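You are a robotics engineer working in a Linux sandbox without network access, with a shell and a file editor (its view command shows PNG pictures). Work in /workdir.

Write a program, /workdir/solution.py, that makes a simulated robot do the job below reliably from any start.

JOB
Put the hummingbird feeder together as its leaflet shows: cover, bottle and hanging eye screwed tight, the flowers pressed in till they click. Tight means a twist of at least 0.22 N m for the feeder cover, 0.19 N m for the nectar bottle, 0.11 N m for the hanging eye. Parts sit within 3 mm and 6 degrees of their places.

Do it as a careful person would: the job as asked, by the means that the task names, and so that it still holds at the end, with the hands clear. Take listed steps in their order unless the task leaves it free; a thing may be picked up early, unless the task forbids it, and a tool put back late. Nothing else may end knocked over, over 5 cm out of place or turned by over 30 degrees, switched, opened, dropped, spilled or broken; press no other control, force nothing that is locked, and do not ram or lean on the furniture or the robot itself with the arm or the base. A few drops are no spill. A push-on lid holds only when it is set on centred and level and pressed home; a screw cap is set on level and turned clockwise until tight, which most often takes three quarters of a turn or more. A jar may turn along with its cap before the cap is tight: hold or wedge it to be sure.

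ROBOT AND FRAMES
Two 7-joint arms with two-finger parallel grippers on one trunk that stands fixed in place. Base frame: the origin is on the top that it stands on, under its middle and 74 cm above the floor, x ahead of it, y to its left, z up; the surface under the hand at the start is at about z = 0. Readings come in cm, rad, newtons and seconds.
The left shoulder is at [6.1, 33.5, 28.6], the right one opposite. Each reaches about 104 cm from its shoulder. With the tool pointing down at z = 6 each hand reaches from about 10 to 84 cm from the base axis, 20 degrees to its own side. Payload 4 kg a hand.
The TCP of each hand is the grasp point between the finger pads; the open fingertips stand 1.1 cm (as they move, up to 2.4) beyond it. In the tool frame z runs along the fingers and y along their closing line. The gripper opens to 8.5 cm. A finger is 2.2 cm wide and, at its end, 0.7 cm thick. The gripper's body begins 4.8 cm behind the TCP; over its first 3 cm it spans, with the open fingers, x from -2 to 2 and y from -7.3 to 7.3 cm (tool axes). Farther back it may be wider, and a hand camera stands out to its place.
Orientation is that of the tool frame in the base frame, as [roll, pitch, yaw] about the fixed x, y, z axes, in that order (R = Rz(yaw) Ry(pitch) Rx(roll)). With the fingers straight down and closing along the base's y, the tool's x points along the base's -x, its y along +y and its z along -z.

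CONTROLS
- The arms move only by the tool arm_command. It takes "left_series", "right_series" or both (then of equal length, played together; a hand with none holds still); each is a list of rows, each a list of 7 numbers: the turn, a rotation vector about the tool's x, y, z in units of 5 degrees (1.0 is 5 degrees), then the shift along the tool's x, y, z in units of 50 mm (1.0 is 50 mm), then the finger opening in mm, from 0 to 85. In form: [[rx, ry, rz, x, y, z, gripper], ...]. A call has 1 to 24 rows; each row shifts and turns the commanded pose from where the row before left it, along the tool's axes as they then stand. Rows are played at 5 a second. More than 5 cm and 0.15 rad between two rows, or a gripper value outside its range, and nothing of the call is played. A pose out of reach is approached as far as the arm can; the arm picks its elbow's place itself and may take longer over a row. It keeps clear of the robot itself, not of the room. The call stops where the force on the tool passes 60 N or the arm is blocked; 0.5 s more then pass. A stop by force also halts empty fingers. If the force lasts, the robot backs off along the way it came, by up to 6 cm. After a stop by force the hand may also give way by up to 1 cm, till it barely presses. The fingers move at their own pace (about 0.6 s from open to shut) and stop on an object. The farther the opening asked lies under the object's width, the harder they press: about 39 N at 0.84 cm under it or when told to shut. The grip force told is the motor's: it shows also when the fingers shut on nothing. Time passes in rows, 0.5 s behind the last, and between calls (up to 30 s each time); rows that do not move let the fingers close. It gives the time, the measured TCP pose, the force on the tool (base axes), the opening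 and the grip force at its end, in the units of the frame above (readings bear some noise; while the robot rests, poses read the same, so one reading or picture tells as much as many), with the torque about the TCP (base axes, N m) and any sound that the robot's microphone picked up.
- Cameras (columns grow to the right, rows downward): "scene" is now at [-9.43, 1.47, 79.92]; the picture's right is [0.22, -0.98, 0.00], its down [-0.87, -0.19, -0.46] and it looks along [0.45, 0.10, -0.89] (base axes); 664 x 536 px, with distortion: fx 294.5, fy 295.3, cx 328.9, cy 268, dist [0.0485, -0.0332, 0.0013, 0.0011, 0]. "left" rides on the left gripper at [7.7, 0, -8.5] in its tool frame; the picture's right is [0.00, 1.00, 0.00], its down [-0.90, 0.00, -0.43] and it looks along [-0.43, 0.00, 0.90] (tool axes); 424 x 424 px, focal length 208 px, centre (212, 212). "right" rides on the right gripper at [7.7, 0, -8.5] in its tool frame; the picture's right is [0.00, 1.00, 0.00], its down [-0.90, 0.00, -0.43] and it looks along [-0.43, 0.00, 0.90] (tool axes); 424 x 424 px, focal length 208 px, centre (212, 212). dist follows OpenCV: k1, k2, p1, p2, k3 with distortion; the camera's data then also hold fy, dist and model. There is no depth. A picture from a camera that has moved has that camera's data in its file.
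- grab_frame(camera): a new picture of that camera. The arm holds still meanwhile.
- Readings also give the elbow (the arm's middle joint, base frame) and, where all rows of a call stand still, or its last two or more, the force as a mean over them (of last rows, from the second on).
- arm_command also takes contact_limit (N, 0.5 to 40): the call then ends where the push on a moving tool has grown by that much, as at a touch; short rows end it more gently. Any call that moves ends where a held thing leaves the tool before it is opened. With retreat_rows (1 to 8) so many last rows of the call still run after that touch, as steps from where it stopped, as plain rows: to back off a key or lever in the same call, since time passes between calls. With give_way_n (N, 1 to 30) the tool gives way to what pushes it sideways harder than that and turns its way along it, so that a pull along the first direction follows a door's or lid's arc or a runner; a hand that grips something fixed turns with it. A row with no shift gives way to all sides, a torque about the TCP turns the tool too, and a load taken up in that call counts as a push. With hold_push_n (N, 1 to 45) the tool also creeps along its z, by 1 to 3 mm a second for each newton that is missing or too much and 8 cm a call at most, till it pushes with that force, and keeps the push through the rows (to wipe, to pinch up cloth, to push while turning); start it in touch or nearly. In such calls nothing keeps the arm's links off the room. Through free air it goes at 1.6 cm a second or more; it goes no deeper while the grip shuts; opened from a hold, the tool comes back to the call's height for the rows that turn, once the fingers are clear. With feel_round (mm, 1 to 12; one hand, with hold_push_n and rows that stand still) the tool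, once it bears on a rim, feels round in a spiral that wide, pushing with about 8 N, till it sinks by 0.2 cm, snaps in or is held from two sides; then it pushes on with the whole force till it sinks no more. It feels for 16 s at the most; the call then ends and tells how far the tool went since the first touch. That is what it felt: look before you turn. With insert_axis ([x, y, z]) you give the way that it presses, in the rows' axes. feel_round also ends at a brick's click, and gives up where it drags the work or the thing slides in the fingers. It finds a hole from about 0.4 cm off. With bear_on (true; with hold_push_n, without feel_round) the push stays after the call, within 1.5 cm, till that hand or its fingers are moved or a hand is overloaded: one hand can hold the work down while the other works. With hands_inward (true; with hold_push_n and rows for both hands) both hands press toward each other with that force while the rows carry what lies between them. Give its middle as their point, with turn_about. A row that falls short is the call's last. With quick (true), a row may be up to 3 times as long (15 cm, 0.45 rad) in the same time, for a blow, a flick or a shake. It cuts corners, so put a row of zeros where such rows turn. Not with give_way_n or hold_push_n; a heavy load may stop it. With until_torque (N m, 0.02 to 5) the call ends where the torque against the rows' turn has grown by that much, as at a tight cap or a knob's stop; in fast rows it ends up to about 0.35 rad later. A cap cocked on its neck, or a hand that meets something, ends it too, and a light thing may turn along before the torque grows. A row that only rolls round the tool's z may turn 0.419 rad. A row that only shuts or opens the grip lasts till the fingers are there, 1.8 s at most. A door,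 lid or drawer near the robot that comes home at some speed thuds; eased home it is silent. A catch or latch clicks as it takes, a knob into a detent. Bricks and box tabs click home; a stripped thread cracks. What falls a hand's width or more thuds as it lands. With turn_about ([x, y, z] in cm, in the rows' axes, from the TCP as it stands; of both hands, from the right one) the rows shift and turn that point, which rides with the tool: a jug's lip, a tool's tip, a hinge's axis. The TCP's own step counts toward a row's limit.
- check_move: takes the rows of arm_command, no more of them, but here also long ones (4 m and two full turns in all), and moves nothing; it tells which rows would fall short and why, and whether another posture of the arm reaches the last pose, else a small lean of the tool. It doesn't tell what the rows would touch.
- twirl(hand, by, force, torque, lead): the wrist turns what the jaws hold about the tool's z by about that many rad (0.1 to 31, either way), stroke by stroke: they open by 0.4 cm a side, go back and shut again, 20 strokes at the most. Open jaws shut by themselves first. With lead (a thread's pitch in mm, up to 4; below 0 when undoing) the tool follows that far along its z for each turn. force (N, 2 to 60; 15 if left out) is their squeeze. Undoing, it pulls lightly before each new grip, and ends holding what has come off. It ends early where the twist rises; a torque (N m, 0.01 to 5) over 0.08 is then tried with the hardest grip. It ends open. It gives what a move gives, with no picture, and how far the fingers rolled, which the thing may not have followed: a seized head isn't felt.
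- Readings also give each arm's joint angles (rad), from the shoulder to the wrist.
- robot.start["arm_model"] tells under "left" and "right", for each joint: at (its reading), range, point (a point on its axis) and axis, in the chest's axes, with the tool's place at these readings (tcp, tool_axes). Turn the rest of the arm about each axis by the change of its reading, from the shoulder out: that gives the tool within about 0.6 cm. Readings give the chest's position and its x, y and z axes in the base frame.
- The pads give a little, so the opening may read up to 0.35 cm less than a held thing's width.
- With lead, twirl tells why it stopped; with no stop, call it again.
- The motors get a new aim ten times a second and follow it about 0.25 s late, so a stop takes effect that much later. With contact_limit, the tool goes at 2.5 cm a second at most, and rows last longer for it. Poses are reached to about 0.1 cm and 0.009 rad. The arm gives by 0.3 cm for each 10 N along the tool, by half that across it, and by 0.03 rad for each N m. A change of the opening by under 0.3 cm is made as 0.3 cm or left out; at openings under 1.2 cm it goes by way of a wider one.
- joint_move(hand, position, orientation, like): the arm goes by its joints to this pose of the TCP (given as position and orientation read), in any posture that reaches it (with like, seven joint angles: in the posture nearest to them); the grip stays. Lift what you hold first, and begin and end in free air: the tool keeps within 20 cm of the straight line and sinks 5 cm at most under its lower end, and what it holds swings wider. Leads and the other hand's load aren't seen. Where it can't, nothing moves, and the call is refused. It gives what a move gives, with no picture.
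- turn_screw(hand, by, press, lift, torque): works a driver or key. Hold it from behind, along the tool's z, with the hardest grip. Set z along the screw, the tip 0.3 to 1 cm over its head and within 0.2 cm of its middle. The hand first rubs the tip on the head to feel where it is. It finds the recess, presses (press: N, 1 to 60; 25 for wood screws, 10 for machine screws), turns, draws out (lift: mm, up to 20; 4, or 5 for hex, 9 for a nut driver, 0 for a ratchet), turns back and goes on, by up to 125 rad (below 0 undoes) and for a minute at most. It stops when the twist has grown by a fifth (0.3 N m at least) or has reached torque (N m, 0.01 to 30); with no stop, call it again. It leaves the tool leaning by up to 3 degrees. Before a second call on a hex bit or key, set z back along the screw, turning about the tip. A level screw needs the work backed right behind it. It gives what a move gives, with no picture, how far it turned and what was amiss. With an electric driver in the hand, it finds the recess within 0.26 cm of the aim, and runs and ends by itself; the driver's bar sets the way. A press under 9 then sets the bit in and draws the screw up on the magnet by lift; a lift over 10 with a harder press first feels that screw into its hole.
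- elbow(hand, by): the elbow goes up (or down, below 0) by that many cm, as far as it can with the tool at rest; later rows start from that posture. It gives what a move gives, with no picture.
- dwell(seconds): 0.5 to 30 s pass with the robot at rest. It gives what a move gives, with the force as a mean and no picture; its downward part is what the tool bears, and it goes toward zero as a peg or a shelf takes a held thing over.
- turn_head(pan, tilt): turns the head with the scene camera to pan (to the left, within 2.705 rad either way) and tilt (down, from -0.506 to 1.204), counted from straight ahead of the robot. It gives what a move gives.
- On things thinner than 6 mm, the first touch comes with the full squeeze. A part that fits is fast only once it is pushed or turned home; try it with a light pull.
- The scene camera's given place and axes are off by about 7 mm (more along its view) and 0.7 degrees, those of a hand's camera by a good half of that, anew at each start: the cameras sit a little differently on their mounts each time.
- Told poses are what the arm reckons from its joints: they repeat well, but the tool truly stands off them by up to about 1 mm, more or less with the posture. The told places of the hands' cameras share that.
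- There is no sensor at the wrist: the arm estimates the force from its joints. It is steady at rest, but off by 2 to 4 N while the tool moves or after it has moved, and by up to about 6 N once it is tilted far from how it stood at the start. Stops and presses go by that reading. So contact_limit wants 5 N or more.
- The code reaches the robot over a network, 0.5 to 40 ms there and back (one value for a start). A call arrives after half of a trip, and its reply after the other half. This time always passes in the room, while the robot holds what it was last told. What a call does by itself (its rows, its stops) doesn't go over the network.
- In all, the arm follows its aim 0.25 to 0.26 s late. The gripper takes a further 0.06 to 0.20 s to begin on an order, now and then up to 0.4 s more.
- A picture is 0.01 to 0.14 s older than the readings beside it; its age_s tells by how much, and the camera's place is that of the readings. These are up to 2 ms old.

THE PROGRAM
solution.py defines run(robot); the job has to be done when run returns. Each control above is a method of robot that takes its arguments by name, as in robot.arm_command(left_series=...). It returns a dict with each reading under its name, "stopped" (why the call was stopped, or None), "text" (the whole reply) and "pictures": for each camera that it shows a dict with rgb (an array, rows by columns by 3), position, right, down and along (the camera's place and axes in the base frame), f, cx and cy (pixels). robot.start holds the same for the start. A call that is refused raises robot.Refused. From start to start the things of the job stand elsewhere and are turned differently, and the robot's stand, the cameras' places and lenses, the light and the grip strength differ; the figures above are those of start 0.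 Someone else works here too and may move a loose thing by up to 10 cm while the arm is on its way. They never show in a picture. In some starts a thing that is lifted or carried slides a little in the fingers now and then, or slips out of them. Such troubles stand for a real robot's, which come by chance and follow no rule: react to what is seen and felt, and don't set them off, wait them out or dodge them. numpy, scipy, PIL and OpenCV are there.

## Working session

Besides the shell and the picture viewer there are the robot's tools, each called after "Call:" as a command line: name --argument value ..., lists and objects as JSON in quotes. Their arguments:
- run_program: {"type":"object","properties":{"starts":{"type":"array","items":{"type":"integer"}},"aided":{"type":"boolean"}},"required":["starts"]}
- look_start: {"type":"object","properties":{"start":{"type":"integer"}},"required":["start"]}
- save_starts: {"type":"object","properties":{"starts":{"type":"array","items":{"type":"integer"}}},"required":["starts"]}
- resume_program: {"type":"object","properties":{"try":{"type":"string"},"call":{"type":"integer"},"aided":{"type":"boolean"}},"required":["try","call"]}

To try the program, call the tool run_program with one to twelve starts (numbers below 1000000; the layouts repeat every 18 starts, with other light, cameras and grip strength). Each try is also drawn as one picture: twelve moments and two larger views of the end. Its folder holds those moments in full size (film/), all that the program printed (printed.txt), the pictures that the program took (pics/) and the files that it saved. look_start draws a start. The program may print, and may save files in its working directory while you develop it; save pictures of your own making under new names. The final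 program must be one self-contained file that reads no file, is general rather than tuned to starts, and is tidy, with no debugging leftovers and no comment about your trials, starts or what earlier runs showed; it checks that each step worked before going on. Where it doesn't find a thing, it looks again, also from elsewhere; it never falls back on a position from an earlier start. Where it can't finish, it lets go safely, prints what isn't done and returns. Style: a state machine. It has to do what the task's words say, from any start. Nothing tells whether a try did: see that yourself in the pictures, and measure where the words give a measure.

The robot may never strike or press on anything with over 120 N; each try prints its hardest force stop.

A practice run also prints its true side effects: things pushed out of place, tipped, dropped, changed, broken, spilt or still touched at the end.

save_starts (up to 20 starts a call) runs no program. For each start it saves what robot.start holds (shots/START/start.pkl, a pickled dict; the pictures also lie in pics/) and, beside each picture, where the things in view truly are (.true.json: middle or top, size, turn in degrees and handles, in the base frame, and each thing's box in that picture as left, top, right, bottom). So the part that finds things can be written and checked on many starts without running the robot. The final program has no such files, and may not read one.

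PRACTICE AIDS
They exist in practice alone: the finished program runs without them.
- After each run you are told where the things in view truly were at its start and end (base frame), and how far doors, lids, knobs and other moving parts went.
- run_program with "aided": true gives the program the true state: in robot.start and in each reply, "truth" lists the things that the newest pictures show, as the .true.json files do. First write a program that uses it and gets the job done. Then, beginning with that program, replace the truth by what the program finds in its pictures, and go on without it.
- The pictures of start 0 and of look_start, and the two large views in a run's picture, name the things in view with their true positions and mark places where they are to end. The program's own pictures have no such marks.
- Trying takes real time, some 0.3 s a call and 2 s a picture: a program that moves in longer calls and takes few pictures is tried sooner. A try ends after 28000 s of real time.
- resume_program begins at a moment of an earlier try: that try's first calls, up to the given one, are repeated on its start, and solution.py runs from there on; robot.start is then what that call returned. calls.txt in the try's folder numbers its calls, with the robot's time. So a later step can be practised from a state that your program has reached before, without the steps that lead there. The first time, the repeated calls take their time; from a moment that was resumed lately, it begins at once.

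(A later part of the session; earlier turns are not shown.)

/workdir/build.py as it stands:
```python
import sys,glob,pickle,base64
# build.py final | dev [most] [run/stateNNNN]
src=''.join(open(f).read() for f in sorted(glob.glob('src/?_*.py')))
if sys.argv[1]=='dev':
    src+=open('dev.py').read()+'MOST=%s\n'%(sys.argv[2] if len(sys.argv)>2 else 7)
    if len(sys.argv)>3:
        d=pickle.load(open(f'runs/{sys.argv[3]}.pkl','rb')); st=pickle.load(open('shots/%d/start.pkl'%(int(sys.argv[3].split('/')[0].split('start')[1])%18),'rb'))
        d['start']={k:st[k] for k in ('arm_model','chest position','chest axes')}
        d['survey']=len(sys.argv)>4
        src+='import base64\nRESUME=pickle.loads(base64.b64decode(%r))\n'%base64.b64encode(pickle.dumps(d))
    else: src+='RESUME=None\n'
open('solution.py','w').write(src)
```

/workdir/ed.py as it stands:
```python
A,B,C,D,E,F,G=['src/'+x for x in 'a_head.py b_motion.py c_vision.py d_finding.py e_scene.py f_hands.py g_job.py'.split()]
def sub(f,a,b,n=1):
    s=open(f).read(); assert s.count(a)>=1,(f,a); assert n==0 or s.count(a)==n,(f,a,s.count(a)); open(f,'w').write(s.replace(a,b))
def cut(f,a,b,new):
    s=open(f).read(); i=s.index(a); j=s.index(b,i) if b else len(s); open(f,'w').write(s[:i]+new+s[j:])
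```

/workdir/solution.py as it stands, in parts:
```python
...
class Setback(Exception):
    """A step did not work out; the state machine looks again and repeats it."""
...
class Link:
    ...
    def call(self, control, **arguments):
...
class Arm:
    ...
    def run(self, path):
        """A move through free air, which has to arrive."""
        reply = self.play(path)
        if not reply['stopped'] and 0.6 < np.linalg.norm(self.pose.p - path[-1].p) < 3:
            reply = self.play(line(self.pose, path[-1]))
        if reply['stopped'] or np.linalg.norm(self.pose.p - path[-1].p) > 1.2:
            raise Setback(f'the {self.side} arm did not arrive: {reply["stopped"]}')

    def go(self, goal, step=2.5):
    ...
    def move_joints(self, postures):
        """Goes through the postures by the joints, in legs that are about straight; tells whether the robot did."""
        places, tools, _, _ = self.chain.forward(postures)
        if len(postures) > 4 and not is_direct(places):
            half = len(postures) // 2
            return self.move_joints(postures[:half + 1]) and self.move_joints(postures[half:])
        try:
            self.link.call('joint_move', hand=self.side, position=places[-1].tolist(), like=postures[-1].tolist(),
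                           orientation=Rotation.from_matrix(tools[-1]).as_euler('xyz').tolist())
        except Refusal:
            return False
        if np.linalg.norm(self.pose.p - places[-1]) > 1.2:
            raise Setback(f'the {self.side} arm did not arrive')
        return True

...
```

View /workdir/tmp/b.png

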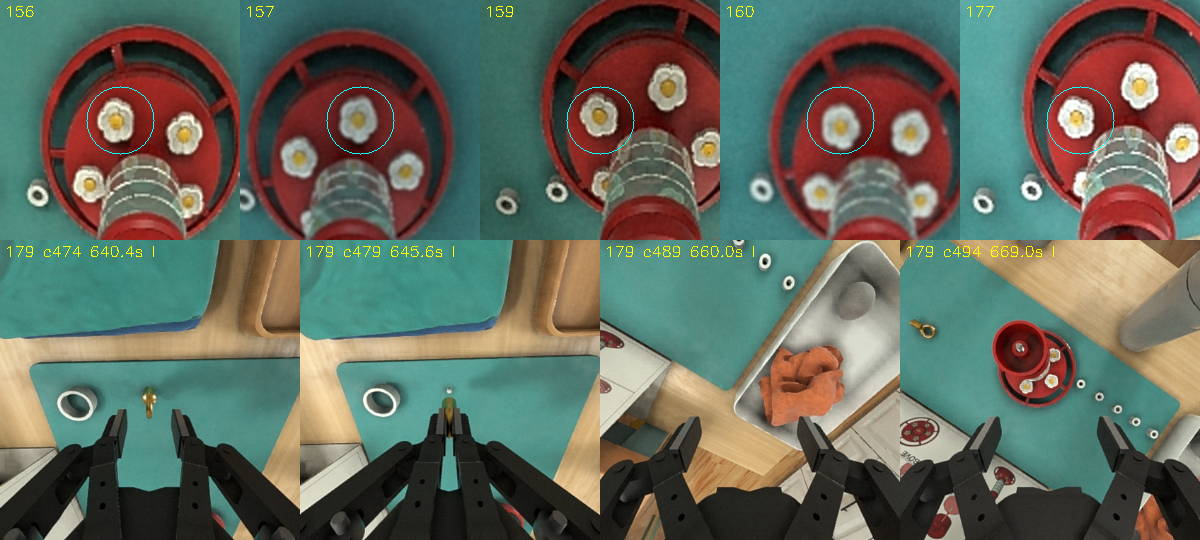

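```bash
cd /workdir && cat > e.py <<'EOF'
from ed import *
sub(B,"""        try:
            self.link.call('joint_move', hand=self.side, position=places[-1].tolist(), like=postures[-1].tolist(),
                           orientation=Rotation.from_matrix(tools[-1]).as_euler('xyz').tolist())
""","""        try:
            reply = self.link.call('joint_move', hand=self.side, position=places[-1].tolist(),
                                   orientation=Rotation.from_matrix(tools[-1]).as_euler('xyz').tolist(),
                                   like=postures[-1].tolist())
""")
sub(B,"""            raise Setback(f'the {self.side} arm did not arrive')
""","""            raise Setback(f'the {self.side} arm did not arrive: {reply["stopped"]}')
""")
EOF
python3 e.py && python3 build.py final && python3 -c "import solution" && awk 'length>120' solution.py | wc -l && diff tmp/solution_043.py solution.py; cp solution.py tmp/solution_046.py; cp -r src tmp/src_046
```

```text
0
498,499c498,500
<             self.link.call('joint_move', hand=self.side, position=places[-1].tolist(), like=postures[-1].tolist(),
<                            orientation=Rotation.from_matrix(tools[-1]).as_euler('xyz').tolist())
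---
>             reply = self.link.call('joint_move', hand=self.side, position=places[-1].tolist(),
>                                    orientation=Rotation.from_matrix(tools[-1]).as_euler('xyz').tolist(),
>                                    like=postures[-1].tolist())
503c504
<             raise Setback(f'the {self.side} arm did not arrive')
---
>             raise Setback(f'the {self.side} arm did not arrive: {reply["stopped"]}')
1130c1131
< JOINTS = {RING: Joint(0.6, 0.6, Mouth(2.8, 0.2, 0.1)),
---
> JOINTS = {RING: Joint(0.6, 0.6, Mouth(2.8, 0.1, 0.1)),
1142c1143
<     `tolls` tell for each heading of a lying part how hard it is to go on from there."""
---
>     `tolls` tell for each heading of the part how hard it is to go on from there."""
1338c1339,1340
<         """Seats away from the feeder in which a part of this kind stands upright."""
---
>         """Seats away from the feeder in which a part of this kind stands upright. The outermost sleeve is the last
>         choice, since a flower that topples there falls off the board."""
1342,1344c1344,1347
<             return [Seat(sleeve, SLEEVE_FLOOR * UP, Mouth(1.1, 0.6, 0.12)) for sleeve in self.table.sleeves[1:] if all(
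<                 flat_distance(other.middle, sleeve.middle) > (1 if other is part else other.kind.radius + 2.5)
<                 for other in [self.feeder, *self.loose])]
---
>             return [Seat(sleeve, SLEEVE_FLOOR * UP, Mouth(1.1, 0.6, 0.12), tolls=(toll,))
>                     for sleeve, toll in zip(self.table.sleeves[1:], (0, 0, 0.1, 1.0))
>                     if all(flat_distance(near.middle, sleeve.middle) > (1 if near is part else near.kind.radius + 2.5)
>                            for near in [self.feeder, *self.loose])]
```

Call:
run_program --starts '[180,182,183,185,188,189,190,191,193,194,197,209]'

```text
start 180: the program ran to its end; ended at 861 s after 613 calls; force stops 0; side effects: none; picture: runs/046_start180/film.png
truly, at the start (base frame, cm): perch ring middle [42.5, 44.5, 1.4], turned -90.0 degrees; ant moat middle [47.3, -1.5, 2.0], turned 89.0 degrees; feeder cover middle [16.9, -7.0, 2.4], turned 166.0 degrees; feeding flower middle [22.2, 33.2, 2.1], turned -132.0 degrees; feeding flower middle [18.4, 26.5, 1.2], turned 133.0 degrees; feeding flower middle [25.8, 7.5, 2.1], turned -103.0 degrees; feeding flower middle [22.7, 38.8, 2.1], turned 60.0 degrees; nectar bottle middle [47.4, -9.0, 9.3], turned -90.0 degrees; hanging eye middle [33.9, 2.9, 1.6], turned 44.0 degrees; orange t-shirt middle [41.9, 68.2, 3.8], its own corners (two of the hem, then the upper outer ends) [[40.4, 66.2, 0.5], [41.2, 71.3, 0.6], [38.4, 76.6, 0.5], [47.0, 63.6, 0.5]], the middle of its top edge [41.5, 70.8, 7.4], 18% lying open; wash basket middle [36.9, 69.0, 2.8], turned -90.0 degrees; dryer ball middle [24.7, 64.5, 3.2], turned -90.0 degrees; teal board middle [35.9, 21.0, 1.3], turned -90.0 degrees; folded teal t-shirt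 middle [44.0, -26.3, 3.1], turned -89.0 degrees; nectar basin middle [31.4, 23.5, 2.6], turned -90.0 degrees; folded blue t-shirt middle [43.8, -26.0, 1.0], turned -91.0 degrees
truly, at the end (base frame, cm): perch ring middle [31.4, 23.4, 2.0], turned -114.0 degrees; ant moat middle [31.5, 23.4, 19.1], turned 80.0 degrees; feeder cover middle [31.5, 23.4, 5.0], turned -177.0 degrees; feeding flower middle [31.2, 27.7, 4.7], turned -124.0 degrees; feeding flower middle [29.1, 19.8, 4.7], turned 130.0 degrees; feeding flower middle [34.2, 20.0, 4.7], turned -125.0 degrees; feeding flower middle [35.5, 24.9, 4.7], turned -55.0 degrees; feeding flower middle [27.3, 24.5, 4.7], turned 102.0 degrees; nectar bottle middle [31.5, 23.4, 13.1], turned 96.0 degrees; hanging eye middle [31.5, 23.4, 22.6], turned 177.0 degrees; orange t-shirt middle [41.9, 68.2, 3.8], its own corners (two of the hem, then the upper outer ends) [[40.4, 66.2, 0.5], [41.2, 71.3, 0.6], [38.4, 76.6, 0.5], [47.0, 63.6, 0.5]], the middle of its top edge [41.5, 70.8, 7.4], 18% lying open; wash basket middle [36.9, 69.0, 2.8], turned -90.0 degrees
step: look the table over
step: put the perch ring over the basin
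step: set the cover on
step: screw the cover tight
step: press the flowers in
step: press the flowers in
step: press the flowers in
step: press the flowers in
step: press the flowers in
step: set the bottle in
step: screw the bottle tight
step: put the ant moat over the stud
step: set the hanging eye on
step: screw the hanging eye tight
step: check the feeder
the feeder is put together

start 182: the program ran to its end; ended at 928 s after 621 calls; force stops 0; side effects: none; picture: runs/046_start182/film.png
truly, at the start (base frame, cm): perch ring middle [42.5, 44.5, 1.4], turned -90.0 degrees; ant moat middle [34.3, 8.8, 2.0], turned 91.0 degrees; feeder cover middle [21.2, -4.0, 2.6], turned 80.0 degrees; feeding flower middle [24.0, 43.8, 2.1], turned -4.0 degrees; feeding flower middle [29.9, 51.7, 2.1], turned -177.0 degrees; feeding flower middle [17.4, 14.0, 1.2], turned -44.0 degrees; feeding flower middle [22.1, 21.7, 2.1], turned 177.0 degrees; nectar bottle middle [50.5, -1.6, 3.7], turned 73.0 degrees; hanging eye middle [40.6, -11.3, 1.6], turned -164.0 degrees; orange t-shirt middle [41.9, 68.2, 3.8], its own corners (two of the hem, then the upper outer ends) [[40.4, 66.2, 0.5], [41.2, 71.3, 0.6], [38.4, 76.6, 0.5], [47.0, 63.6, 0.5]], the middle of its top edge [41.5, 70.8, 7.4], 18% lying open; wash basket middle [36.9, 69.0, 2.8], turned -90.0 degrees; dryer ball middle [24.7, 64.5, 3.2], turned -90.0 degrees; teal board middle [35.9, 21.0, 1.3], turned -90.0 degrees; nectar basin middle [31.4, 23.5, 2.6], turned -90.0 degrees; hummingbird feeder leaflet middle [63.3, 21.0, 13.3], turned -90.0 degrees
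truly, at the end (base frame, cm): perch ring middle [31.5, 24.1, 2.0], turned -122.0 degrees; ant moat middle [31.4, 24.1, 19.1], turned 93.0 degrees; feeder cover middle [31.4, 24.1, 5.0], turned 45.0 degrees; feeding flower middle [35.3, 26.0, 4.7], turned -48.0 degrees; feeding flower middle [29.5, 20.3, 4.7], turned -97.0 degrees; feeding flower middle [30.8, 28.3, 4.7], turned -46.0 degrees; feeding flower middle [34.5, 21.1, 4.7], turned 130.0 degrees; feeding flower middle [27.2, 24.8, 4.7], turned -153.0 degrees; nectar bottle middle [31.4, 24.1, 13.1], turned -65.0 degrees; hanging eye middle [31.5, 24.1, 22.6], turned 162.0 degrees; dryer ball middle [24.7, 64.5, 3.2], turned -90.0 degrees; orange t-shirt middle [41.9, 68.2, 3.8], its own corners (two of the hem, then the upper outer ends) [[40.4, 66.2, 0.5], [41.2, 71.3, 0.6], [38.4, 76.6, 0.5], [47.0, 63.6, 0.5]], the middle of its top edge [41.5, 70.8, 7.4], 18% lying open; wash basket middle [36.9, 69.0, 2.8], turned -90.0 degrees
step: look the table over
step: put the perch ring over the basin
setback: the flower is not where it was
step: recover
step: look the table over
step: put the perch ring over the basin
step: set the cover on
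step: screw the cover tight
step: press the flowers in
step: press the flowers in
step: press the flowers in
step: press the flowers in
step: press the flowers in
step: set the bottle in
step: screw the bottle tight
step: put the ant moat over the stud
step: set the hanging eye on
step: screw the hanging eye tight
step: check the feeder
the feeder is put together

start 183: the program ran to its end; ended at 916 s after 616 calls; force stops 0; side effects: none; picture: runs/046_start183/film.png
truly, at the start (base frame, cm): perch ring middle [37.5, 29.5, 1.4], turned -90.0 degrees; ant moat middle [33.9, -17.2, 2.0], turned -90.0 degrees; feeder cover middle [15.9, -15.4, 2.6], turned 106.0 degrees; feeding flower middle [17.4, 39.6, 2.1], turned -176.0 degrees; feeding flower middle [18.3, 18.8, 2.1], turned -110.0 degrees; feeding flower middle [12.1, 23.2, 1.2], turned -98.0 degrees; feeding flower middle [12.3, 10.8, 1.2], turned 173.0 degrees; feeding flower middle [23.7, -4.7, 2.1], turned -96.0 degrees; nectar bottle middle [41.5, -19.3, 3.8], turned -6.0 degrees; hanging eye middle [33.7, -22.6, 1.6], turned 3.0 degrees; hummingbird feeder leaflet middle [58.3, 6.0, 13.3], turned -90.0 degrees; orange t-shirt middle [36.9, 53.2, 3.8], its own corners (two of the hem, then the upper outer ends) [[35.4, 51.2, 0.5], [36.2, 56.3, 0.6], [33.4, 61.6, 0.5], [42.0, 48.6, 0.5]], the middle of its top edge [36.5, 55.8, 7.4], 18% lying open; wash basket middle [31.9, 54.0, 2.8], turned -90.0 degrees; teal board middle [30.9, 6.0, 1.3], turned -90.0 degrees; nectar basin middle [26.4, 8.5, 2.6], turned -90.0 degrees; citrus press middle [85.0, 19.0, 27.5], turned 0.0 degrees
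truly, at the end (base frame, cm): perch ring middle [26.5, 8.6, 2.0], turned -42.0 degrees; ant moat middle [26.5, 8.6, 19.1], turned -87.0 degrees; feeder cover middle [26.5, 8.6, 5.0], turned 109.0 degrees; feeding flower middle [29.1, 5.2, 4.7], turned -146.0 degrees; feeding flower middle [26.5, 12.9, 4.7], turned -133.0 degrees; feeding flower middle [22.4, 9.8, 4.7], turned -99.0 degrees; feeding flower middle [24.1, 5.1, 4.7], turned -124.0 degrees; nectar bottle middle [26.5, 8.6, 13.1], turned -134.0 degrees; hanging eye middle [26.5, 8.6, 22.6], turned -75.0 degrees; orange t-shirt middle [36.9, 53.2, 3.8], its own corners (two of the hem, then the upper outer ends) [[35.4, 51.2, 0.5], [36.2, 56.3, 0.6], [33.4, 61.6, 0.5], [42.0, 48.6, 0.5]], the middle of its top edge [36.5, 55.8, 7.4], 18% lying open; wash basket middle [31.9, 54.0, 2.8], turned -90.0 degrees; folded teal t-shirt middle [39.0, -41.3, 3.1], turned -89.0 degrees; wooden tray middle [19.0, -38.0, 1.6], turned -90.0 degrees; folded blue t-shirt middle [38.8, -41.0, 1.0], turned -91.0 degrees
step: look the table over
step: put the perch ring over the basin
step: set the cover on
step: screw the cover tight
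step: press the flowers in
step: press the flowers in
step: press the flowers in
step: press the flowers in
step: press the flowers in
step: set the bottle in
step: screw the bottle tight
step: put the ant moat over the stud
step: set the hanging eye on
step: screw the hanging eye tight
step: check the feeder
the feeder is put together

start 185: the program ran to its end; ended at 1065 s after 724 calls; force stops 0; side effects: none; picture: runs/046_start185/film.png
truly, at the start (base frame, cm): perch ring middle [37.5, 29.5, 1.4], turned -90.0 degrees; ant moat middle [33.9, -17.2, 2.0], turned -90.0 degrees; feeder cover middle [22.0, -14.0, 2.6], turned 84.0 degrees; feeding flower middle [16.2, 33.9, 2.1], turned -35.0 degrees; feeding flower middle [15.3, 22.6, 2.1], turned -85.0 degrees; feeding flower middle [17.1, 12.3, 2.1], turned -30.0 degrees; feeding flower middle [26.2, -2.2, 2.1], turned -100.0 degrees; feeding flower middle [13.4, 28.9, 1.2], turned -24.0 degrees; nectar bottle middle [42.4, -24.0, 9.3], turned -90.0 degrees; hanging eye middle [48.7, -18.7, 1.1], turned -108.0 degrees; hummingbird feeder leaflet middle [58.3, 6.0, 13.3], turned -90.0 degrees; teal board middle [30.9, 6.0, 1.3], turned -90.0 degrees; nectar basin middle [26.4, 8.5, 2.6], turned -90.0 degrees; orange t-shirt middle [36.9, 53.2, 3.8], its own corners (two of the hem, then the upper outer ends) [[35.4, 51.2, 0.5], [36.2, 56.3, 0.6], [33.4, 61.6, 0.5], [42.0, 48.6, 0.5]], the middle of its top edge [36.5, 55.8, 7.4], 18% lying open; citrus press middle [85.0, 19.0, 27.5], turned 0.0 degrees; folded teal t-shirt middle [39.0, -41.3, 3.1], turned -89.0 degrees
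truly, at the end (base frame, cm): perch ring middle [26.3, 8.8, 2.0], turned 175.0 degrees; ant moat middle [26.2, 8.9, 19.1], turned -86.0 degrees; feeder cover middle [26.2, 8.9, 5.0], turned 95.0 degrees; feeding flower middle [23.0, 6.0, 4.7], turned 1.0 degrees; feeding flower middle [22.5, 11.0, 4.7], turned -79.0 degrees; feeding flower middle [27.2, 13.0, 4.7], turned -4.0 degrees; feeding flower middle [27.9, 4.9, 4.7], turned -89.0 degrees; nectar bottle middle [26.2, 8.9, 13.1], turned 97.0 degrees; hanging eye middle [26.2, 8.9, 22.6], turned -61.0 degrees; orange t-shirt middle [36.9, 53.2, 3.8], its own corners (two of the hem, then the upper outer ends) [[35.4, 51.2, 0.5], [36.2, 56.3, 0.6], [33.4, 61.6, 0.5], [42.0, 48.6, 0.5]], the middle of its top edge [36.5, 55.8, 7.4], 18% lying open; wash basket middle [31.9, 54.0, 2.8], turned -90.0 degrees; folded teal t-shirt middle [39.0, -41.3, 3.1], turned -89.0 degrees; wooden tray middle [19.0, -38.0, 1.6], turned -90.0 degrees; folded blue t-shirt middle [38.8, -41.0, 1.0], turned -91.0 degrees
step: look the table over
step: put the perch ring over the basin
step: set the cover on
step: screw the cover tight
step: press the flowers in
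step: press the flowers in
step: press the flowers in
step: press the flowers in
step: press the flowers in
step: set the bottle in
step: screw the bottle tight
step: put the ant moat over the stud
step: set the hanging eye on
step: screw the hanging eye tight
step: check the feeder
the feeder is put together

start 188: the program ran to its end; ended at 1002 s after 657 calls; force stops 0; side effects: none; picture: runs/046_start188/film.png
truly, at the start (base frame, cm): perch ring middle [42.5, 44.5, 1.4], turned -90.0 degrees; ant moat middle [34.2, 5.4, 2.0], turned 156.0 degrees; feeder cover middle [22.5, 1.5, 2.6], turned 87.0 degrees; feeding flower middle [21.6, 33.7, 2.1], turned -148.0 degrees; feeding flower middle [26.7, 48.4, 2.1], turned 32.0 degrees; feeding flower middle [17.8, 46.8, 1.2], turned -69.0 degrees; feeding flower middle [24.6, 54.0, 2.1], turned 62.0 degrees; feeding flower middle [17.1, 25.2, 1.2], turned -103.0 degrees; nectar bottle middle [47.4, -9.0, 9.3], turned -90.0 degrees; hanging eye middle [46.8, -1.0, 1.6], turned 71.0 degrees; dryer ball middle [24.7, 64.5, 3.2], turned -90.0 degrees; teal board middle [35.9, 21.0, 1.3], turned -90.0 degrees; nectar basin middle [31.4, 23.5, 2.6], turned -90.0 degrees; hummingbird feeder leaflet middle [63.3, 21.0, 13.3], turned -90.0 degrees; folded teal t-shirt middle [44.0, -26.3, 3.1], turned -89.0 degrees; wooden tray middle [24.0, -23.0, 1.6], turned -90.0 degrees
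truly, at the end (base frame, cm): perch ring middle [31.4, 23.3, 2.0], turned -132.0 degrees; ant moat middle [31.3, 23.3, 19.1], turned 153.0 degrees; feeder cover middle [31.3, 23.3, 5.0], turned 77.0 degrees; feeding flower middle [28.5, 26.6, 4.7], turned -153.0 degrees; feeding flower middle [27.4, 21.6, 4.7], turned 55.0 degrees; feeding flower middle [33.5, 27.0, 4.7], turned -156.0 degrees; feeding flower middle [31.7, 19.0, 4.7], turned 69.0 degrees; feeding flower middle [35.5, 22.3, 4.7], turned -119.0 degrees; nectar bottle middle [31.3, 23.3, 13.1], turned 83.0 degrees; hanging eye middle [31.3, 23.3, 22.6], turned 68.0 degrees; dryer ball middle [24.7, 64.5, 3.2], turned -90.0 degrees; orange t-shirt middle [41.9, 68.2, 3.8], its own corners (two of the hem, then the upper outer ends) [[40.4, 66.2, 0.5], [41.2, 71.4, 0.6], [38.3, 76.6, 0.5], [47.0, 63.6, 0.5]], the middle of its top edge [41.5, 70.8, 7.4], 18% lying open; wash basket middle [36.9, 69.0, 2.8], turned -90.0 degrees
step: look the table over
step: put the perch ring over the basin
step: set the cover on
step: screw the cover tight
step: press the flowers in
step: press the flowers in
step: press the flowers in
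step: press the flowers in
step: press the flowers in
step: set the bottle in
step: screw the bottle tight
step: put the ant moat over the stud
step: set the hanging eye on
step: screw the hanging eye tight
step: check the feeder
the feeder is put together

start 189: the program ran to its end; ended at 899 s after 605 calls; force stops 0; side effects: none; picture: runs/046_start189/film.png
truly, at the start (base frame, cm): perch ring middle [37.5, 29.5, 1.4], turned -90.0 degrees; ant moat middle [33.9, -17.2, 2.0], turned -90.0 degrees; feeder cover middle [21.0, -16.9, 2.6], turned 109.0 degrees; feeding flower middle [13.5, 26.4, 1.2], turned -144.0 degrees; feeding flower middle [18.0, 37.0, 2.1], turned 142.0 degrees; feeding flower middle [15.3, 12.4, 2.1], turned 134.0 degrees; feeding flower middle [26.2, -2.5, 2.1], turned -124.0 degrees; feeding flower middle [14.2, 18.9, 2.1], turned 60.0 degrees; nectar bottle middle [42.4, -24.0, 9.3], turned -90.0 degrees; hanging eye middle [41.2, -18.1, 1.6], turned 113.0 degrees; hummingbird feeder leaflet middle [58.3, 6.0, 13.3], turned -90.0 degrees; teal board middle [30.9, 6.0, 1.3], turned -90.0 degrees; nectar basin middle [26.4, 8.5, 2.6], turned -90.0 degrees; orange t-shirt middle [36.9, 53.2, 3.8], its own corners (two of the hem, then the upper outer ends) [[35.4, 51.2, 0.5], [36.2, 56.3, 0.6], [33.4, 61.6, 0.5], [42.0, 48.6, 0.5]], the middle of its top edge [36.5, 55.8, 7.4], 18% lying open; folded teal t-shirt middle [39.0, -41.3, 3.1], turned -89.0 degrees; folded blue t-shirt middle [38.8, -41.0, 1.0], turned -91.0 degrees
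truly, at the end (base frame, cm): perch ring middle [26.3, 8.8, 2.0], turned -119.0 degrees; ant moat middle [26.3, 8.8, 19.1], turned -83.0 degrees; feeder cover middle [26.4, 8.8, 5.0], turned 106.0 degrees; feeding flower middle [22.3, 10.3, 4.7], turned -144.0 degrees; feeding flower middle [26.5, 13.1, 4.7], turned 112.0 degrees; feeding flower middle [23.7, 5.4, 4.7], turned 134.0 degrees; feeding flower middle [28.8, 5.3, 4.7], turned 60.0 degrees; nectar bottle middle [26.4, 8.8, 13.1], turned 65.0 degrees; hanging eye middle [26.4, 8.9, 22.6], turned -55.0 degrees; orange t-shirt middle [36.9, 53.2, 3.8], its own corners (two of the hem, then the upper outer ends) [[35.4, 51.2, 0.5], [36.2, 56.3, 0.6], [33.4, 61.6, 0.5], [42.0, 48.6, 0.5]], the middle of its top edge [36.5, 55.8, 7.4], 18% lying open; wash basket middle [31.9, 54.0, 2.8], turned -90.0 degrees; folded teal t-shirt middle [39.0, -41.3, 3.1], turned -89.0 degrees; wooden tray middle [19.0, -38.0, 1.6], turned -90.0 degrees; folded blue t-shirt middle [38.8, -41.0, 1.0], turned -91.0 degrees
step: look the table over
step: put the perch ring over the basin
step: set the cover on
step: screw the cover tight
step: press the flowers in
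step: press the flowers in
step: press the flowers in
step: press the flowers in
step: press the flowers in
step: set the bottle in
step: screw the bottle tight
step: put the ant moat over the stud
step: set the hanging eye on
step: screw the hanging eye tight
step: check the feeder
the feeder is put together

start 190: the program ran to its end; ended at 885 s after 640 calls; force stops 0; side effects: none; picture: runs/046_start190/film.png
truly, at the start (base frame, cm): perch ring middle [42.5, 47.1, 1.4], turned 179.0 degrees; ant moat middle [33.5, 6.6, 2.0], turned 116.0 degrees; feeder cover middle [19.2, -7.0, 2.6], turned -156.0 degrees; feeding flower middle [24.7, 47.5, 2.1], turned 1.0 degrees; feeding flower middle [21.7, 32.4, 2.1], turned -83.0 degrees; feeding flower middle [21.6, 37.2, 2.1], turned 150.0 degrees; feeding flower middle [20.5, 21.8, 2.1], turned 168.0 degrees; nectar bottle middle [52.6, -7.6, 3.8], turned 85.0 degrees; hanging eye middle [45.7, -6.0, 1.6], turned -92.0 degrees; orange t-shirt middle [41.9, 68.2, 3.8], its own corners (two of the hem, then the upper outer ends) [[40.4, 66.2, 0.5], [41.2, 71.3, 0.6], [38.4, 76.6, 0.5], [47.0, 63.6, 0.5]], the middle of its top edge [41.5, 70.8, 7.4], 18% lying open; wash basket middle [36.9, 69.0, 2.8], turned -90.0 degrees; teal board middle [35.9, 21.0, 1.3], turned -90.0 degrees; dryer ball middle [24.7, 64.5, 3.2], turned -90.0 degrees; nectar basin middle [31.4, 23.5, 2.6], turned -90.0 degrees; hummingbird feeder leaflet middle [63.3, 21.0, 13.3], turned -90.0 degrees; folded teal t-shirt middle [44.0, -26.3, 3.1], turned -89.0 degrees
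truly, at the end (base frame, cm): perch ring middle [31.4, 23.9, 2.0], turned 162.0 degrees; ant moat middle [31.4, 23.9, 19.1], turned 118.0 degrees; feeder cover middle [31.4, 23.9, 5.0], turned -156.0 degrees; feeding flower middle [30.6, 19.7, 4.7], turned -109.0 degrees; feeding flower middle [35.2, 21.8, 4.7], turned 170.0 degrees; feeding flower middle [29.6, 27.9, 4.7], turned -23.0 degrees; feeding flower middle [27.2, 23.5, 4.7], turned 160.0 degrees; nectar bottle middle [31.4, 23.9, 13.1], turned -40.0 degrees; hanging eye middle [31.4, 23.9, 22.6], turned 179.0 degrees; dryer ball middle [24.7, 64.5, 3.2], turned -90.0 degrees; orange t-shirt middle [41.9, 68.2, 3.8], its own corners (two of the hem, then the upper outer ends) [[40.4, 66.2, 0.5], [41.2, 71.3, 0.6], [38.4, 76.6, 0.5], [47.0, 63.6, 0.5]], the middle of its top edge [41.5, 70.8, 7.4], 18% lying open; wash basket middle [36.9, 69.0, 2.8], turned -90.0 degrees
step: look the table over
step: put the perch ring over the basin
step: set the cover on
step: screw the cover tight
step: press the flowers in
step: press the flowers in
step: press the flowers in
step: press the flowers in
step: press the flowers in
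step: set the bottle in
step: screw the bottle tight
step: put the ant moat over the stud
step: set the hanging eye on
step: screw the hanging eye tight
step: check the feeder
the feeder is put together

start 191: the program ran to its end; ended at 1242 s after 792 calls; force stops 0; side effects: none; picture: runs/046_start191/film.png
truly, at the start (base frame, cm): perch ring middle [37.5, 29.5, 1.4], turned -90.0 degrees; ant moat middle [33.9, -17.2, 2.0], turned -90.0 degrees; feeder cover middle [22.5, -16.6, 2.6], turned -82.0 degrees; feeding flower middle [14.4, 9.1, 2.1], turned 167.0 degrees; feeding flower middle [15.7, 32.5, 2.1], turned 131.0 degrees; feeding flower middle [15.5, -4.9, 2.1], turned -60.0 degrees; feeding flower middle [12.2, 25.8, 1.2], turned -89.0 degrees; feeding flower middle [18.9, 39.3, 2.1], turned 133.0 degrees; nectar bottle middle [46.3, -18.8, 3.7], turned 74.0 degrees; hanging eye middle [48.8, -26.3, 0.9], turned -9.0 degrees; hummingbird feeder leaflet middle [58.3, 6.0, 13.3], turned -90.0 degrees; orange t-shirt middle [36.9, 53.2, 3.8], its own corners (two of the hem, then the upper outer ends) [[35.4, 51.2, 0.5], [36.2, 56.3, 0.6], [33.4, 61.6, 0.5], [42.0, 48.6, 0.5]], the middle of its top edge [36.5, 55.8, 7.4], 18% lying open; teal board middle [30.9, 6.0, 1.3], turned -90.0 degrees; nectar basin middle [26.4, 8.5, 2.6], turned -90.0 degrees; wash basket middle [31.9, 54.0, 2.8], turned -90.0 degrees; citrus press middle [85.0, 19.0, 27.5], turned 0.0 degrees
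truly, at the end (base frame, cm): perch ring middle [26.3, 8.7, 2.0], turned -124.0 degrees; ant moat middle [26.4, 8.7, 19.1], turned -96.0 degrees; feeder cover middle [26.4, 8.7, 5.0], turned -86.0 degrees; feeding flower middle [24.8, 12.7, 4.7], turned 163.0 degrees; feeding flower middle [22.1, 8.5, 4.7], turned 151.0 degrees; feeding flower middle [25.3, 4.6, 4.7], turned -68.0 degrees; feeding flower middle [30.0, 6.4, 4.7], turned 152.0 degrees; nectar bottle middle [26.4, 8.7, 13.1], turned -49.0 degrees; hanging eye middle [26.4, 8.7, 22.6], turned 170.0 degrees; dryer ball middle [19.7, 49.5, 3.2], turned -90.0 degrees; orange t-shirt middle [36.9, 53.2, 3.8], its own corners (two of the hem, then the upper outer ends) [[35.4, 51.2, 0.5], [36.2, 56.3, 0.6], [33.4, 61.6, 0.5], [42.0, 48.6, 0.5]], the middle of its top edge [36.5, 55.8, 7.4], 18% lying open; wash basket middle [31.9, 54.0, 2.8], turned -90.0 degrees; folded teal t-shirt middle [39.0, -41.3, 3.1], turned -89.0 degrees; wooden tray middle [19.0, -38.0, 1.6], turned -90.0 degrees; folded blue t-shirt middle [38.8, -41.0, 1.0], turned -91.0 degrees
step: look the table over
step: put the perch ring over the basin
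step: set the cover on
step: screw the cover tight
step: press the flowers in
step: press the flowers in
step: press the flowers in
step: press the flowers in
step: press the flowers in
step: set the bottle in
step: screw the bottle tight
step: put the ant moat over the stud
step: set the hanging eye on
step: screw the hanging eye tight
step: check the feeder
the feeder is put together

start 193: the program ran to its end; ended at 1416 s after 937 calls; force stops 0; side effects: none; picture: runs/046_start193/film.png
truly, at the start (base frame, cm): perch ring middle [37.5, 29.5, 1.4], turned -90.0 degrees; ant moat middle [33.9, -17.2, 2.0], turned -90.0 degrees; feeder cover middle [21.6, -13.1, 2.6], turned 76.0 degrees; feeding flower middle [18.3, 21.3, 2.1], turned -2.0 degrees; feeding flower middle [18.0, 30.5, 2.1], turned -90.0 degrees; feeding flower middle [25.9, 24.7, 2.1], turned 136.0 degrees; feeding flower middle [22.8, 20.5, 2.1], turned 85.0 degrees; feeding flower middle [12.9, 12.8, 1.2], turned 134.0 degrees; nectar bottle middle [42.4, -24.0, 9.3], turned -90.0 degrees; hanging eye middle [35.1, -22.9, 1.6], turned 116.0 degrees; orange t-shirt middle [36.9, 53.2, 3.8], its own corners (two of the hem, then the upper outer ends) [[35.4, 51.2, 0.5], [36.2, 56.3, 0.6], [33.4, 61.6, 0.5], [42.0, 48.6, 0.5]], the middle of its top edge [36.5, 55.8, 7.4], 18% lying open; hummingbird feeder leaflet middle [58.3, 6.0, 13.3], turned -90.0 degrees; teal board middle [30.9, 6.0, 1.3], turned -90.0 degrees; nectar basin middle [26.4, 8.5, 2.6], turned -90.0 degrees; wash basket middle [31.9, 54.0, 2.8], turned -90.0 degrees; citrus press middle [85.0, 19.0, 27.5], turned 0.0 degrees
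truly, at the end (base frame, cm): perch ring middle [26.1, 8.1, 2.0], turned 166.0 degrees; ant moat middle [26.1, 8.1, 19.1], turned -89.0 degrees; feeder cover middle [26.1, 8.2, 5.0], turned 85.0 degrees; feeding flower middle [22.8, 11.0, 4.7], turned 2.0 degrees; feeding flower middle [30.4, 7.8, 4.7], turned -54.0 degrees; feeding flower middle [22.4, 6.0, 4.7], turned 135.0 degrees; feeding flower middle [27.1, 4.0, 4.7], turned 80.0 degrees; feeding flower middle [27.7, 12.2, 4.7], turned 135.0 degrees; nectar bottle middle [26.1, 8.2, 13.1], turned 93.0 degrees; hanging eye middle [26.1, 8.2, 22.6], turned -164.0 degrees; dryer ball middle [19.7, 49.5, 3.2], turned -90.0 degrees; orange t-shirt middle [36.9, 53.2, 3.8], its own corners (two of the hem, then the upper outer ends) [[35.4, 51.2, 0.5], [36.2, 56.3, 0.6], [33.4, 61.6, 0.5], [42.0, 48.6, 0.5]], the middle of its top edge [36.5, 55.8, 7.4], 18% lying open; wash basket middle [31.9, 54.0, 2.8], turned -90.0 degrees; folded teal t-shirt middle [39.0, -41.3, 3.1], turned -89.0 degrees; wooden tray middle [19.0, -38.0, 1.6], turned -90.0 degrees; folded blue t-shirt middle [38.8, -41.0, 1.0], turned -91.0 degrees
step: look the table over
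step: put the perch ring over the basin
setback: the perch ring does not sit in its place
step: recover
step: look the table over
step: put the perch ring over the basin
setback: the perch ring does not sit in its place
step: recover
step: look the table over
step: put the perch ring over the basin
setback: the perch ring does not sit in its place
step: recover
step: look the table over
step: put the perch ring over the basin
step: set the cover on
step: screw the cover tight
step: press the flowers in
step: press the flowers in
step: press the flowers in
step: press the flowers in
step: press the flowers in
step: set the bottle in
step: screw the bottle tight
step: put the ant moat over the stud
step: set the hanging eye on
setback: the part slipped out of the fingers
step: recover
step: look the table over
step: set the hanging eye on
step: screw the hanging eye tight
step: check the feeder
the feeder is put together

start 194: the program ran to its end; ended at 950 s after 627 calls; force stops 0; side effects: none; picture: runs/046_start194/film.png
truly, at the start (base frame, cm): perch ring middle [37.5, 29.5, 1.4], turned -90.0 degrees; ant moat middle [31.5, -21.0, 2.0], turned 0.0 degrees; feeder cover middle [16.0, -6.5, 2.6], turned -8.0 degrees; feeding flower middle [18.0, 20.1, 2.1], turned -85.0 degrees; feeding flower middle [15.7, 35.0, 2.1], turned -5.0 degrees; feeding flower middle [19.0, 27.0, 2.1], turned -142.0 degrees; feeding flower middle [12.8, 3.7, 1.2], turned 75.0 degrees; feeding flower middle [14.7, 24.7, 2.1], turned -7.0 degrees; nectar bottle middle [42.4, -24.0, 9.3], turned -90.0 degrees; hanging eye middle [28.1, -14.2, 1.6], turned 26.0 degrees; orange t-shirt middle [36.9, 53.2, 3.8], its own corners (two of the hem, then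 the upper outer ends) [[35.4, 51.2, 0.5], [36.2, 56.3, 0.6], [33.4, 61.6, 0.5], [42.0, 48.6, 0.5]], the middle of its top edge [36.5, 55.8, 7.4], 18% lying open; hummingbird feeder leaflet middle [58.3, 6.0, 13.3], turned -90.0 degrees; wash basket middle [31.9, 54.0, 2.8], turned -90.0 degrees; teal board middle [30.9, 6.0, 1.3], turned -90.0 degrees; nectar basin middle [26.4, 8.5, 2.6], turned -90.0 degrees; dryer ball middle [19.7, 49.5, 3.2], turned -90.0 degrees
truly, at the end (base frame, cm): perch ring middle [26.4, 9.3, 2.0], turned 162.0 degrees; ant moat middle [26.5, 9.3, 19.1], turned -1.0 degrees; feeder cover middle [26.4, 9.3, 5.0], turned -30.0 degrees; feeding flower middle [29.3, 6.1, 4.7], turned -7.0 degrees; feeding flower middle [24.3, 5.6, 4.7], turned -150.0 degrees; feeding flower middle [26.0, 13.6, 4.7], turned 46.0 degrees; feeding flower middle [22.2, 10.2, 4.7], turned -31.0 degrees; nectar bottle middle [26.4, 9.3, 13.1], turned 66.0 degrees; hanging eye middle [26.4, 9.3, 22.6], turned -76.0 degrees; orange t-shirt middle [36.9, 53.2, 3.8], its own corners (two of the hem, then the upper outer ends) [[35.4, 51.2, 0.5], [36.2, 56.3, 0.6], [33.4, 61.6, 0.5], [42.0, 48.6, 0.5]], the middle of its top edge [36.5, 55.8, 7.4], 18% lying open; wash basket middle [31.9, 54.0, 2.8], turned -90.0 degrees; folded teal t-shirt middle [39.0, -41.3, 3.1], turned -89.0 degrees; wooden tray middle [19.0, -38.0, 1.6], turned -90.0 degrees; folded blue t-shirt middle [38.8, -41.0, 1.0], turned -91.0 degrees
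step: look the table over
step: put the perch ring over the basin
step: set the cover on
step: screw the cover tight
step: press the flowers in
step: press the flowers in
step: press the flowers in
step: press the flowers in
step: press the flowers in
step: set the bottle in
step: screw the bottle tight
step: put the ant moat over the stud
step: set the hanging eye on
step: screw the hanging eye tight
step: check the feeder
the feeder is put together

start 197: the program ran to its end; ended at 1063 s after 703 calls; force stops 0; side effects: none; picture: runs/046_start197/film.png
truly, at the start (base frame, cm): perch ring middle [37.5, 39.5, 1.4], turned -90.0 degrees; ant moat middle [27.8, 2.1, 2.0], turned -167.0 degrees; feeder cover middle [13.6, -12.4, 2.6], turned -177.0 degrees; feeding flower middle [16.1, 33.9, 2.1], turned 103.0 degrees; feeding flower middle [25.9, 46.7, 2.1], turned -147.0 degrees; feeding flower middle [15.9, 26.3, 2.1], turned -102.0 degrees; nectar bottle middle [49.9, -10.6, 3.3], turned 18.0 degrees; hanging eye middle [33.4, -15.0, 3.3], turned -90.0 degrees; hummingbird feeder leaflet middle [58.3, 16.0, 13.3], turned -90.0 degrees; orange t-shirt middle [36.9, 63.2, 3.8], its own corners (two of the hem, then the upper outer ends) [[35.4, 61.2, 0.5], [36.2, 66.3, 0.6], [33.4, 71.6, 0.5], [42.0, 58.6, 0.5]], the middle of its top edge [36.5, 65.8, 7.4], 18% lying open; wash basket middle [31.9, 64.0, 2.8], turned -90.0 degrees; teal board middle [30.9, 16.0, 1.3], turned -90.0 degrees; nectar basin middle [26.4, 18.5, 2.6], turned -90.0 degrees; dryer ball middle [19.7, 59.5, 3.2], turned -90.0 degrees; juice glass middle [85.0, 3.0, 20.5], turned 180.0 degrees
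truly, at the end (base frame, cm): perch ring middle [25.9, 19.0, 2.0], turned -88.0 degrees; ant moat middle [26.0, 19.0, 19.1], turned 178.0 degrees; feeder cover middle [26.0, 19.0, 5.0], turned -49.0 degrees; feeding flower middle [22.3, 21.2, 4.7], turned 98.0 degrees; feeding flower middle [27.0, 23.2, 4.7], turned 151.0 degrees; feeding flower middle [22.7, 16.2, 4.7], turned -74.0 degrees; feeding flower middle [30.3, 19.3, 4.7], turned 98.0 degrees; feeding flower middle [27.6, 15.0, 4.7], turned 57.0 degrees; nectar bottle middle [26.0, 19.0, 13.1], turned -82.0 degrees; hanging eye middle [26.0, 19.0, 22.6], turned -122.0 degrees; dryer ball middle [19.7, 59.5, 3.2], turned -90.0 degrees; orange t-shirt middle [36.9, 63.2, 3.8], its own corners (two of the hem, then the upper outer ends) [[35.4, 61.2, 0.5], [36.2, 66.3, 0.6], [33.4, 71.6, 0.5], [42.0, 58.6, 0.5]], the middle of its top edge [36.5, 65.8, 7.4], 18% lying open; wash basket middle [31.9, 64.0, 2.8], turned -90.0 degrees; folded teal t-shirt middle [39.0, -31.3, 3.1], turned -89.0 degrees; wooden tray middle [19.0, -28.0, 1.6], turned -90.0 degrees; folded blue t-shirt middle [38.8, -31.0, 1.0], turned -91.0 degrees
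step: look the table over
step: put the perch ring over the basin
step: set the cover on
step: screw the cover tight
step: press the flowers in
setback: the flower is not where it was
step: recover
step: look the table over
step: press the flowers in
step: press the flowers in
step: press the flowers in
step: press the flowers in
step: press the flowers in
step: set the bottle in
step: screw the bottle tight
step: put the ant moat over the stud
step: set the hanging eye on
step: screw the hanging eye tight
step: check the feeder
the feeder is put together

start 209: the program ran to its end; ended at 1379 s after 907 calls; force stops 0; side effects: none; picture: runs/046_start209/film.png
truly, at the start (base frame, cm): perch ring middle [37.5, 29.5, 1.4], turned -90.0 degrees; ant moat middle [33.9, -17.2, 2.0], turned -90.0 degrees; feeder cover middle [22.5, -16.6, 2.6], turned -82.0 degrees; feeding flower middle [14.4, 9.1, 2.1], turned 167.0 degrees; feeding flower middle [15.7, 32.5, 2.1], turned 131.0 degrees; feeding flower middle [15.5, -4.9, 2.1], turned -60.0 degrees; feeding flower middle [12.2, 25.8, 1.2], turned -89.0 degrees; feeding flower middle [18.9, 39.3, 2.1], turned 133.0 degrees; nectar bottle middle [46.3, -18.8, 3.7], turned 74.0 degrees; hanging eye middle [48.8, -26.3, 0.9], turned -9.0 degrees; hummingbird feeder leaflet middle [58.3, 6.0, 13.3], turned -90.0 degrees; teal board middle [30.9, 6.0, 1.3], turned -90.0 degrees; orange t-shirt middle [36.9, 53.2, 3.8], its own corners (two of the hem, then the upper outer ends) [[35.4, 51.2, 0.5], [36.2, 56.4, 0.6], [33.3, 61.6, 0.5], [42.0, 48.6, 0.5]], the middle of its top edge [36.5, 55.8, 7.4], 18% lying open; nectar basin middle [26.4, 8.5, 2.6], turned -90.0 degrees; wash basket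 middle [31.9, 54.0, 2.8], turned -90.0 degrees; citrus press middle [85.0, 19.1, 27.5], turned 0.0 degrees
truly, at the end (base frame, cm): perch ring middle [26.3, 9.0, 2.0], turned 170.0 degrees; ant moat middle [26.3, 9.0, 19.1], turned -92.0 degrees; feeder cover middle [26.3, 9.0, 5.0], turned -80.0 degrees; feeding flower middle [24.3, 12.8, 4.7], turned 165.0 degrees; feeding flower middle [30.2, 7.1, 4.7], turned 130.0 degrees; feeding flower middle [25.7, 4.7, 4.7], turned -65.0 degrees; feeding flower middle [29.3, 12.1, 4.7], turned -118.0 degrees; feeding flower middle [22.1, 8.2, 4.7], turned 174.0 degrees; nectar bottle middle [26.3, 9.0, 13.1], turned -51.0 degrees; hanging eye middle [26.3, 9.0, 22.6], turned -63.0 degrees; orange t-shirt middle [36.9, 53.2, 3.8], its own corners (two of the hem, then the upper outer ends) [[35.4, 51.2, 0.5], [36.2, 56.4, 0.6], [33.3, 61.6, 0.5], [42.0, 48.6, 0.5]], the middle of its top edge [36.5, 55.8, 7.4], 18% lying open; wash basket middle [31.9, 54.0, 2.8], turned -90.0 degrees; wooden tray middle [19.0, -38.0, 1.6], turned -90.0 degrees; folded teal t-shirt middle [39.0, -41.3, 3.1], turned -89.0 degrees; folded blue t-shirt middle [38.8, -41.0, 1.0], turned -91.0 degrees
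truly, parts that move: press lever turns from -85 (shut) to 13 (open) degrees: -85 at the start, -85 to -85 on the way, -85 at the end
step: look the table over
step: put the perch ring over the basin
setback: the part slipped out of the fingers
step: recover
step: look the table over
step: put the perch ring over the basin
step: set the cover on
step: screw the cover tight
step: press the flowers in
step: press the flowers in
step: press the flowers in
step: press the flowers in
step: press the flowers in
step: set the bottle in
step: screw the bottle tight
step: put the ant moat over the stud
step: set the hanging eye on
setback: the part slipped out of the fingers
step: recover
step: look the table over
step: set the hanging eye on
step: screw the hanging eye tight
step: check the feeder
the feeder is put together
```

```bash
cd /workdir && cmp solution.py tmp/solution_046.py && echo same && cat u46.py && python3 u46.py 046 183,26.5,8.6,29.1,5.2,26.5,12.9,22.4,9.8,24.1,5.1 185,26.2,8.9,23.0,6.0,22.5,11.0,27.2,13.0,27.9,4.9 189,26.4,8.8,22.3,10.3,26.5,13.1,23.7,5.4,28.8,5.3 190,31.4,23.9,30.6,19.7,35.2,21.8,29.6,27.9,27.2,23.5 191,26.4,8.7,24.8,12.7,22.1,8.5,25.3,4.6,30.0,6.4 194,26.4,9.3,29.3,6.1,24.3,5.6,26.0,13.6,22.2,10.2
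```

```text
same
# one crop per try: the last check picture that looks most squarely at the far flower
import sys,glob,json,cv2,numpy as np
run=sys.argv[1]; tiles=[]
for a in sys.argv[2:]:
    s,*v=a.split(','); v=np.array(v,float).reshape(-1,2); c=v[0]; d=4*c-v[1:].sum(0); P=np.r_[c+4.3*d/np.linalg.norm(d),5.8]
    fs=sorted((f for f in glob.glob(f'runs/{run}_start{s}/pics/*.png') if 'scene' not in f),key=lambda f:int(f.split('/')[-1].split('_')[0]))[-4:]
    ds=[json.load(open(f[:-4]+'.json')) for f in fs]
    k=int(np.argmax([(np.array(x['position'][:2])-c)@d for x in ds])); x=ds[k]; im=cv2.imread(fs[k])
    l=np.array([x['right'],x['down'],x['along']])@(P-np.array(x['position'])); u=l[:2]/l[2]*x['f']+[x['cx'],x['cy']]
    big=cv2.copyMakeBorder(im,80,80,80,80,cv2.BORDER_CONSTANT); q=np.clip(u,0,423).astype(int)+80
    t=cv2.resize(big[q[1]-60:q[1]+60,q[0]-60:q[0]+60],(240,240),interpolation=cv2.INTER_CUBIC)
    cv2.circle(t,(120,120),34,(255,255,0),1); cv2.putText(t,s,(4,16),0,.5,(0,255,255),1); tiles.append(t)
cv2.imwrite('tmp/fifth.png',np.hstack(tiles))
```

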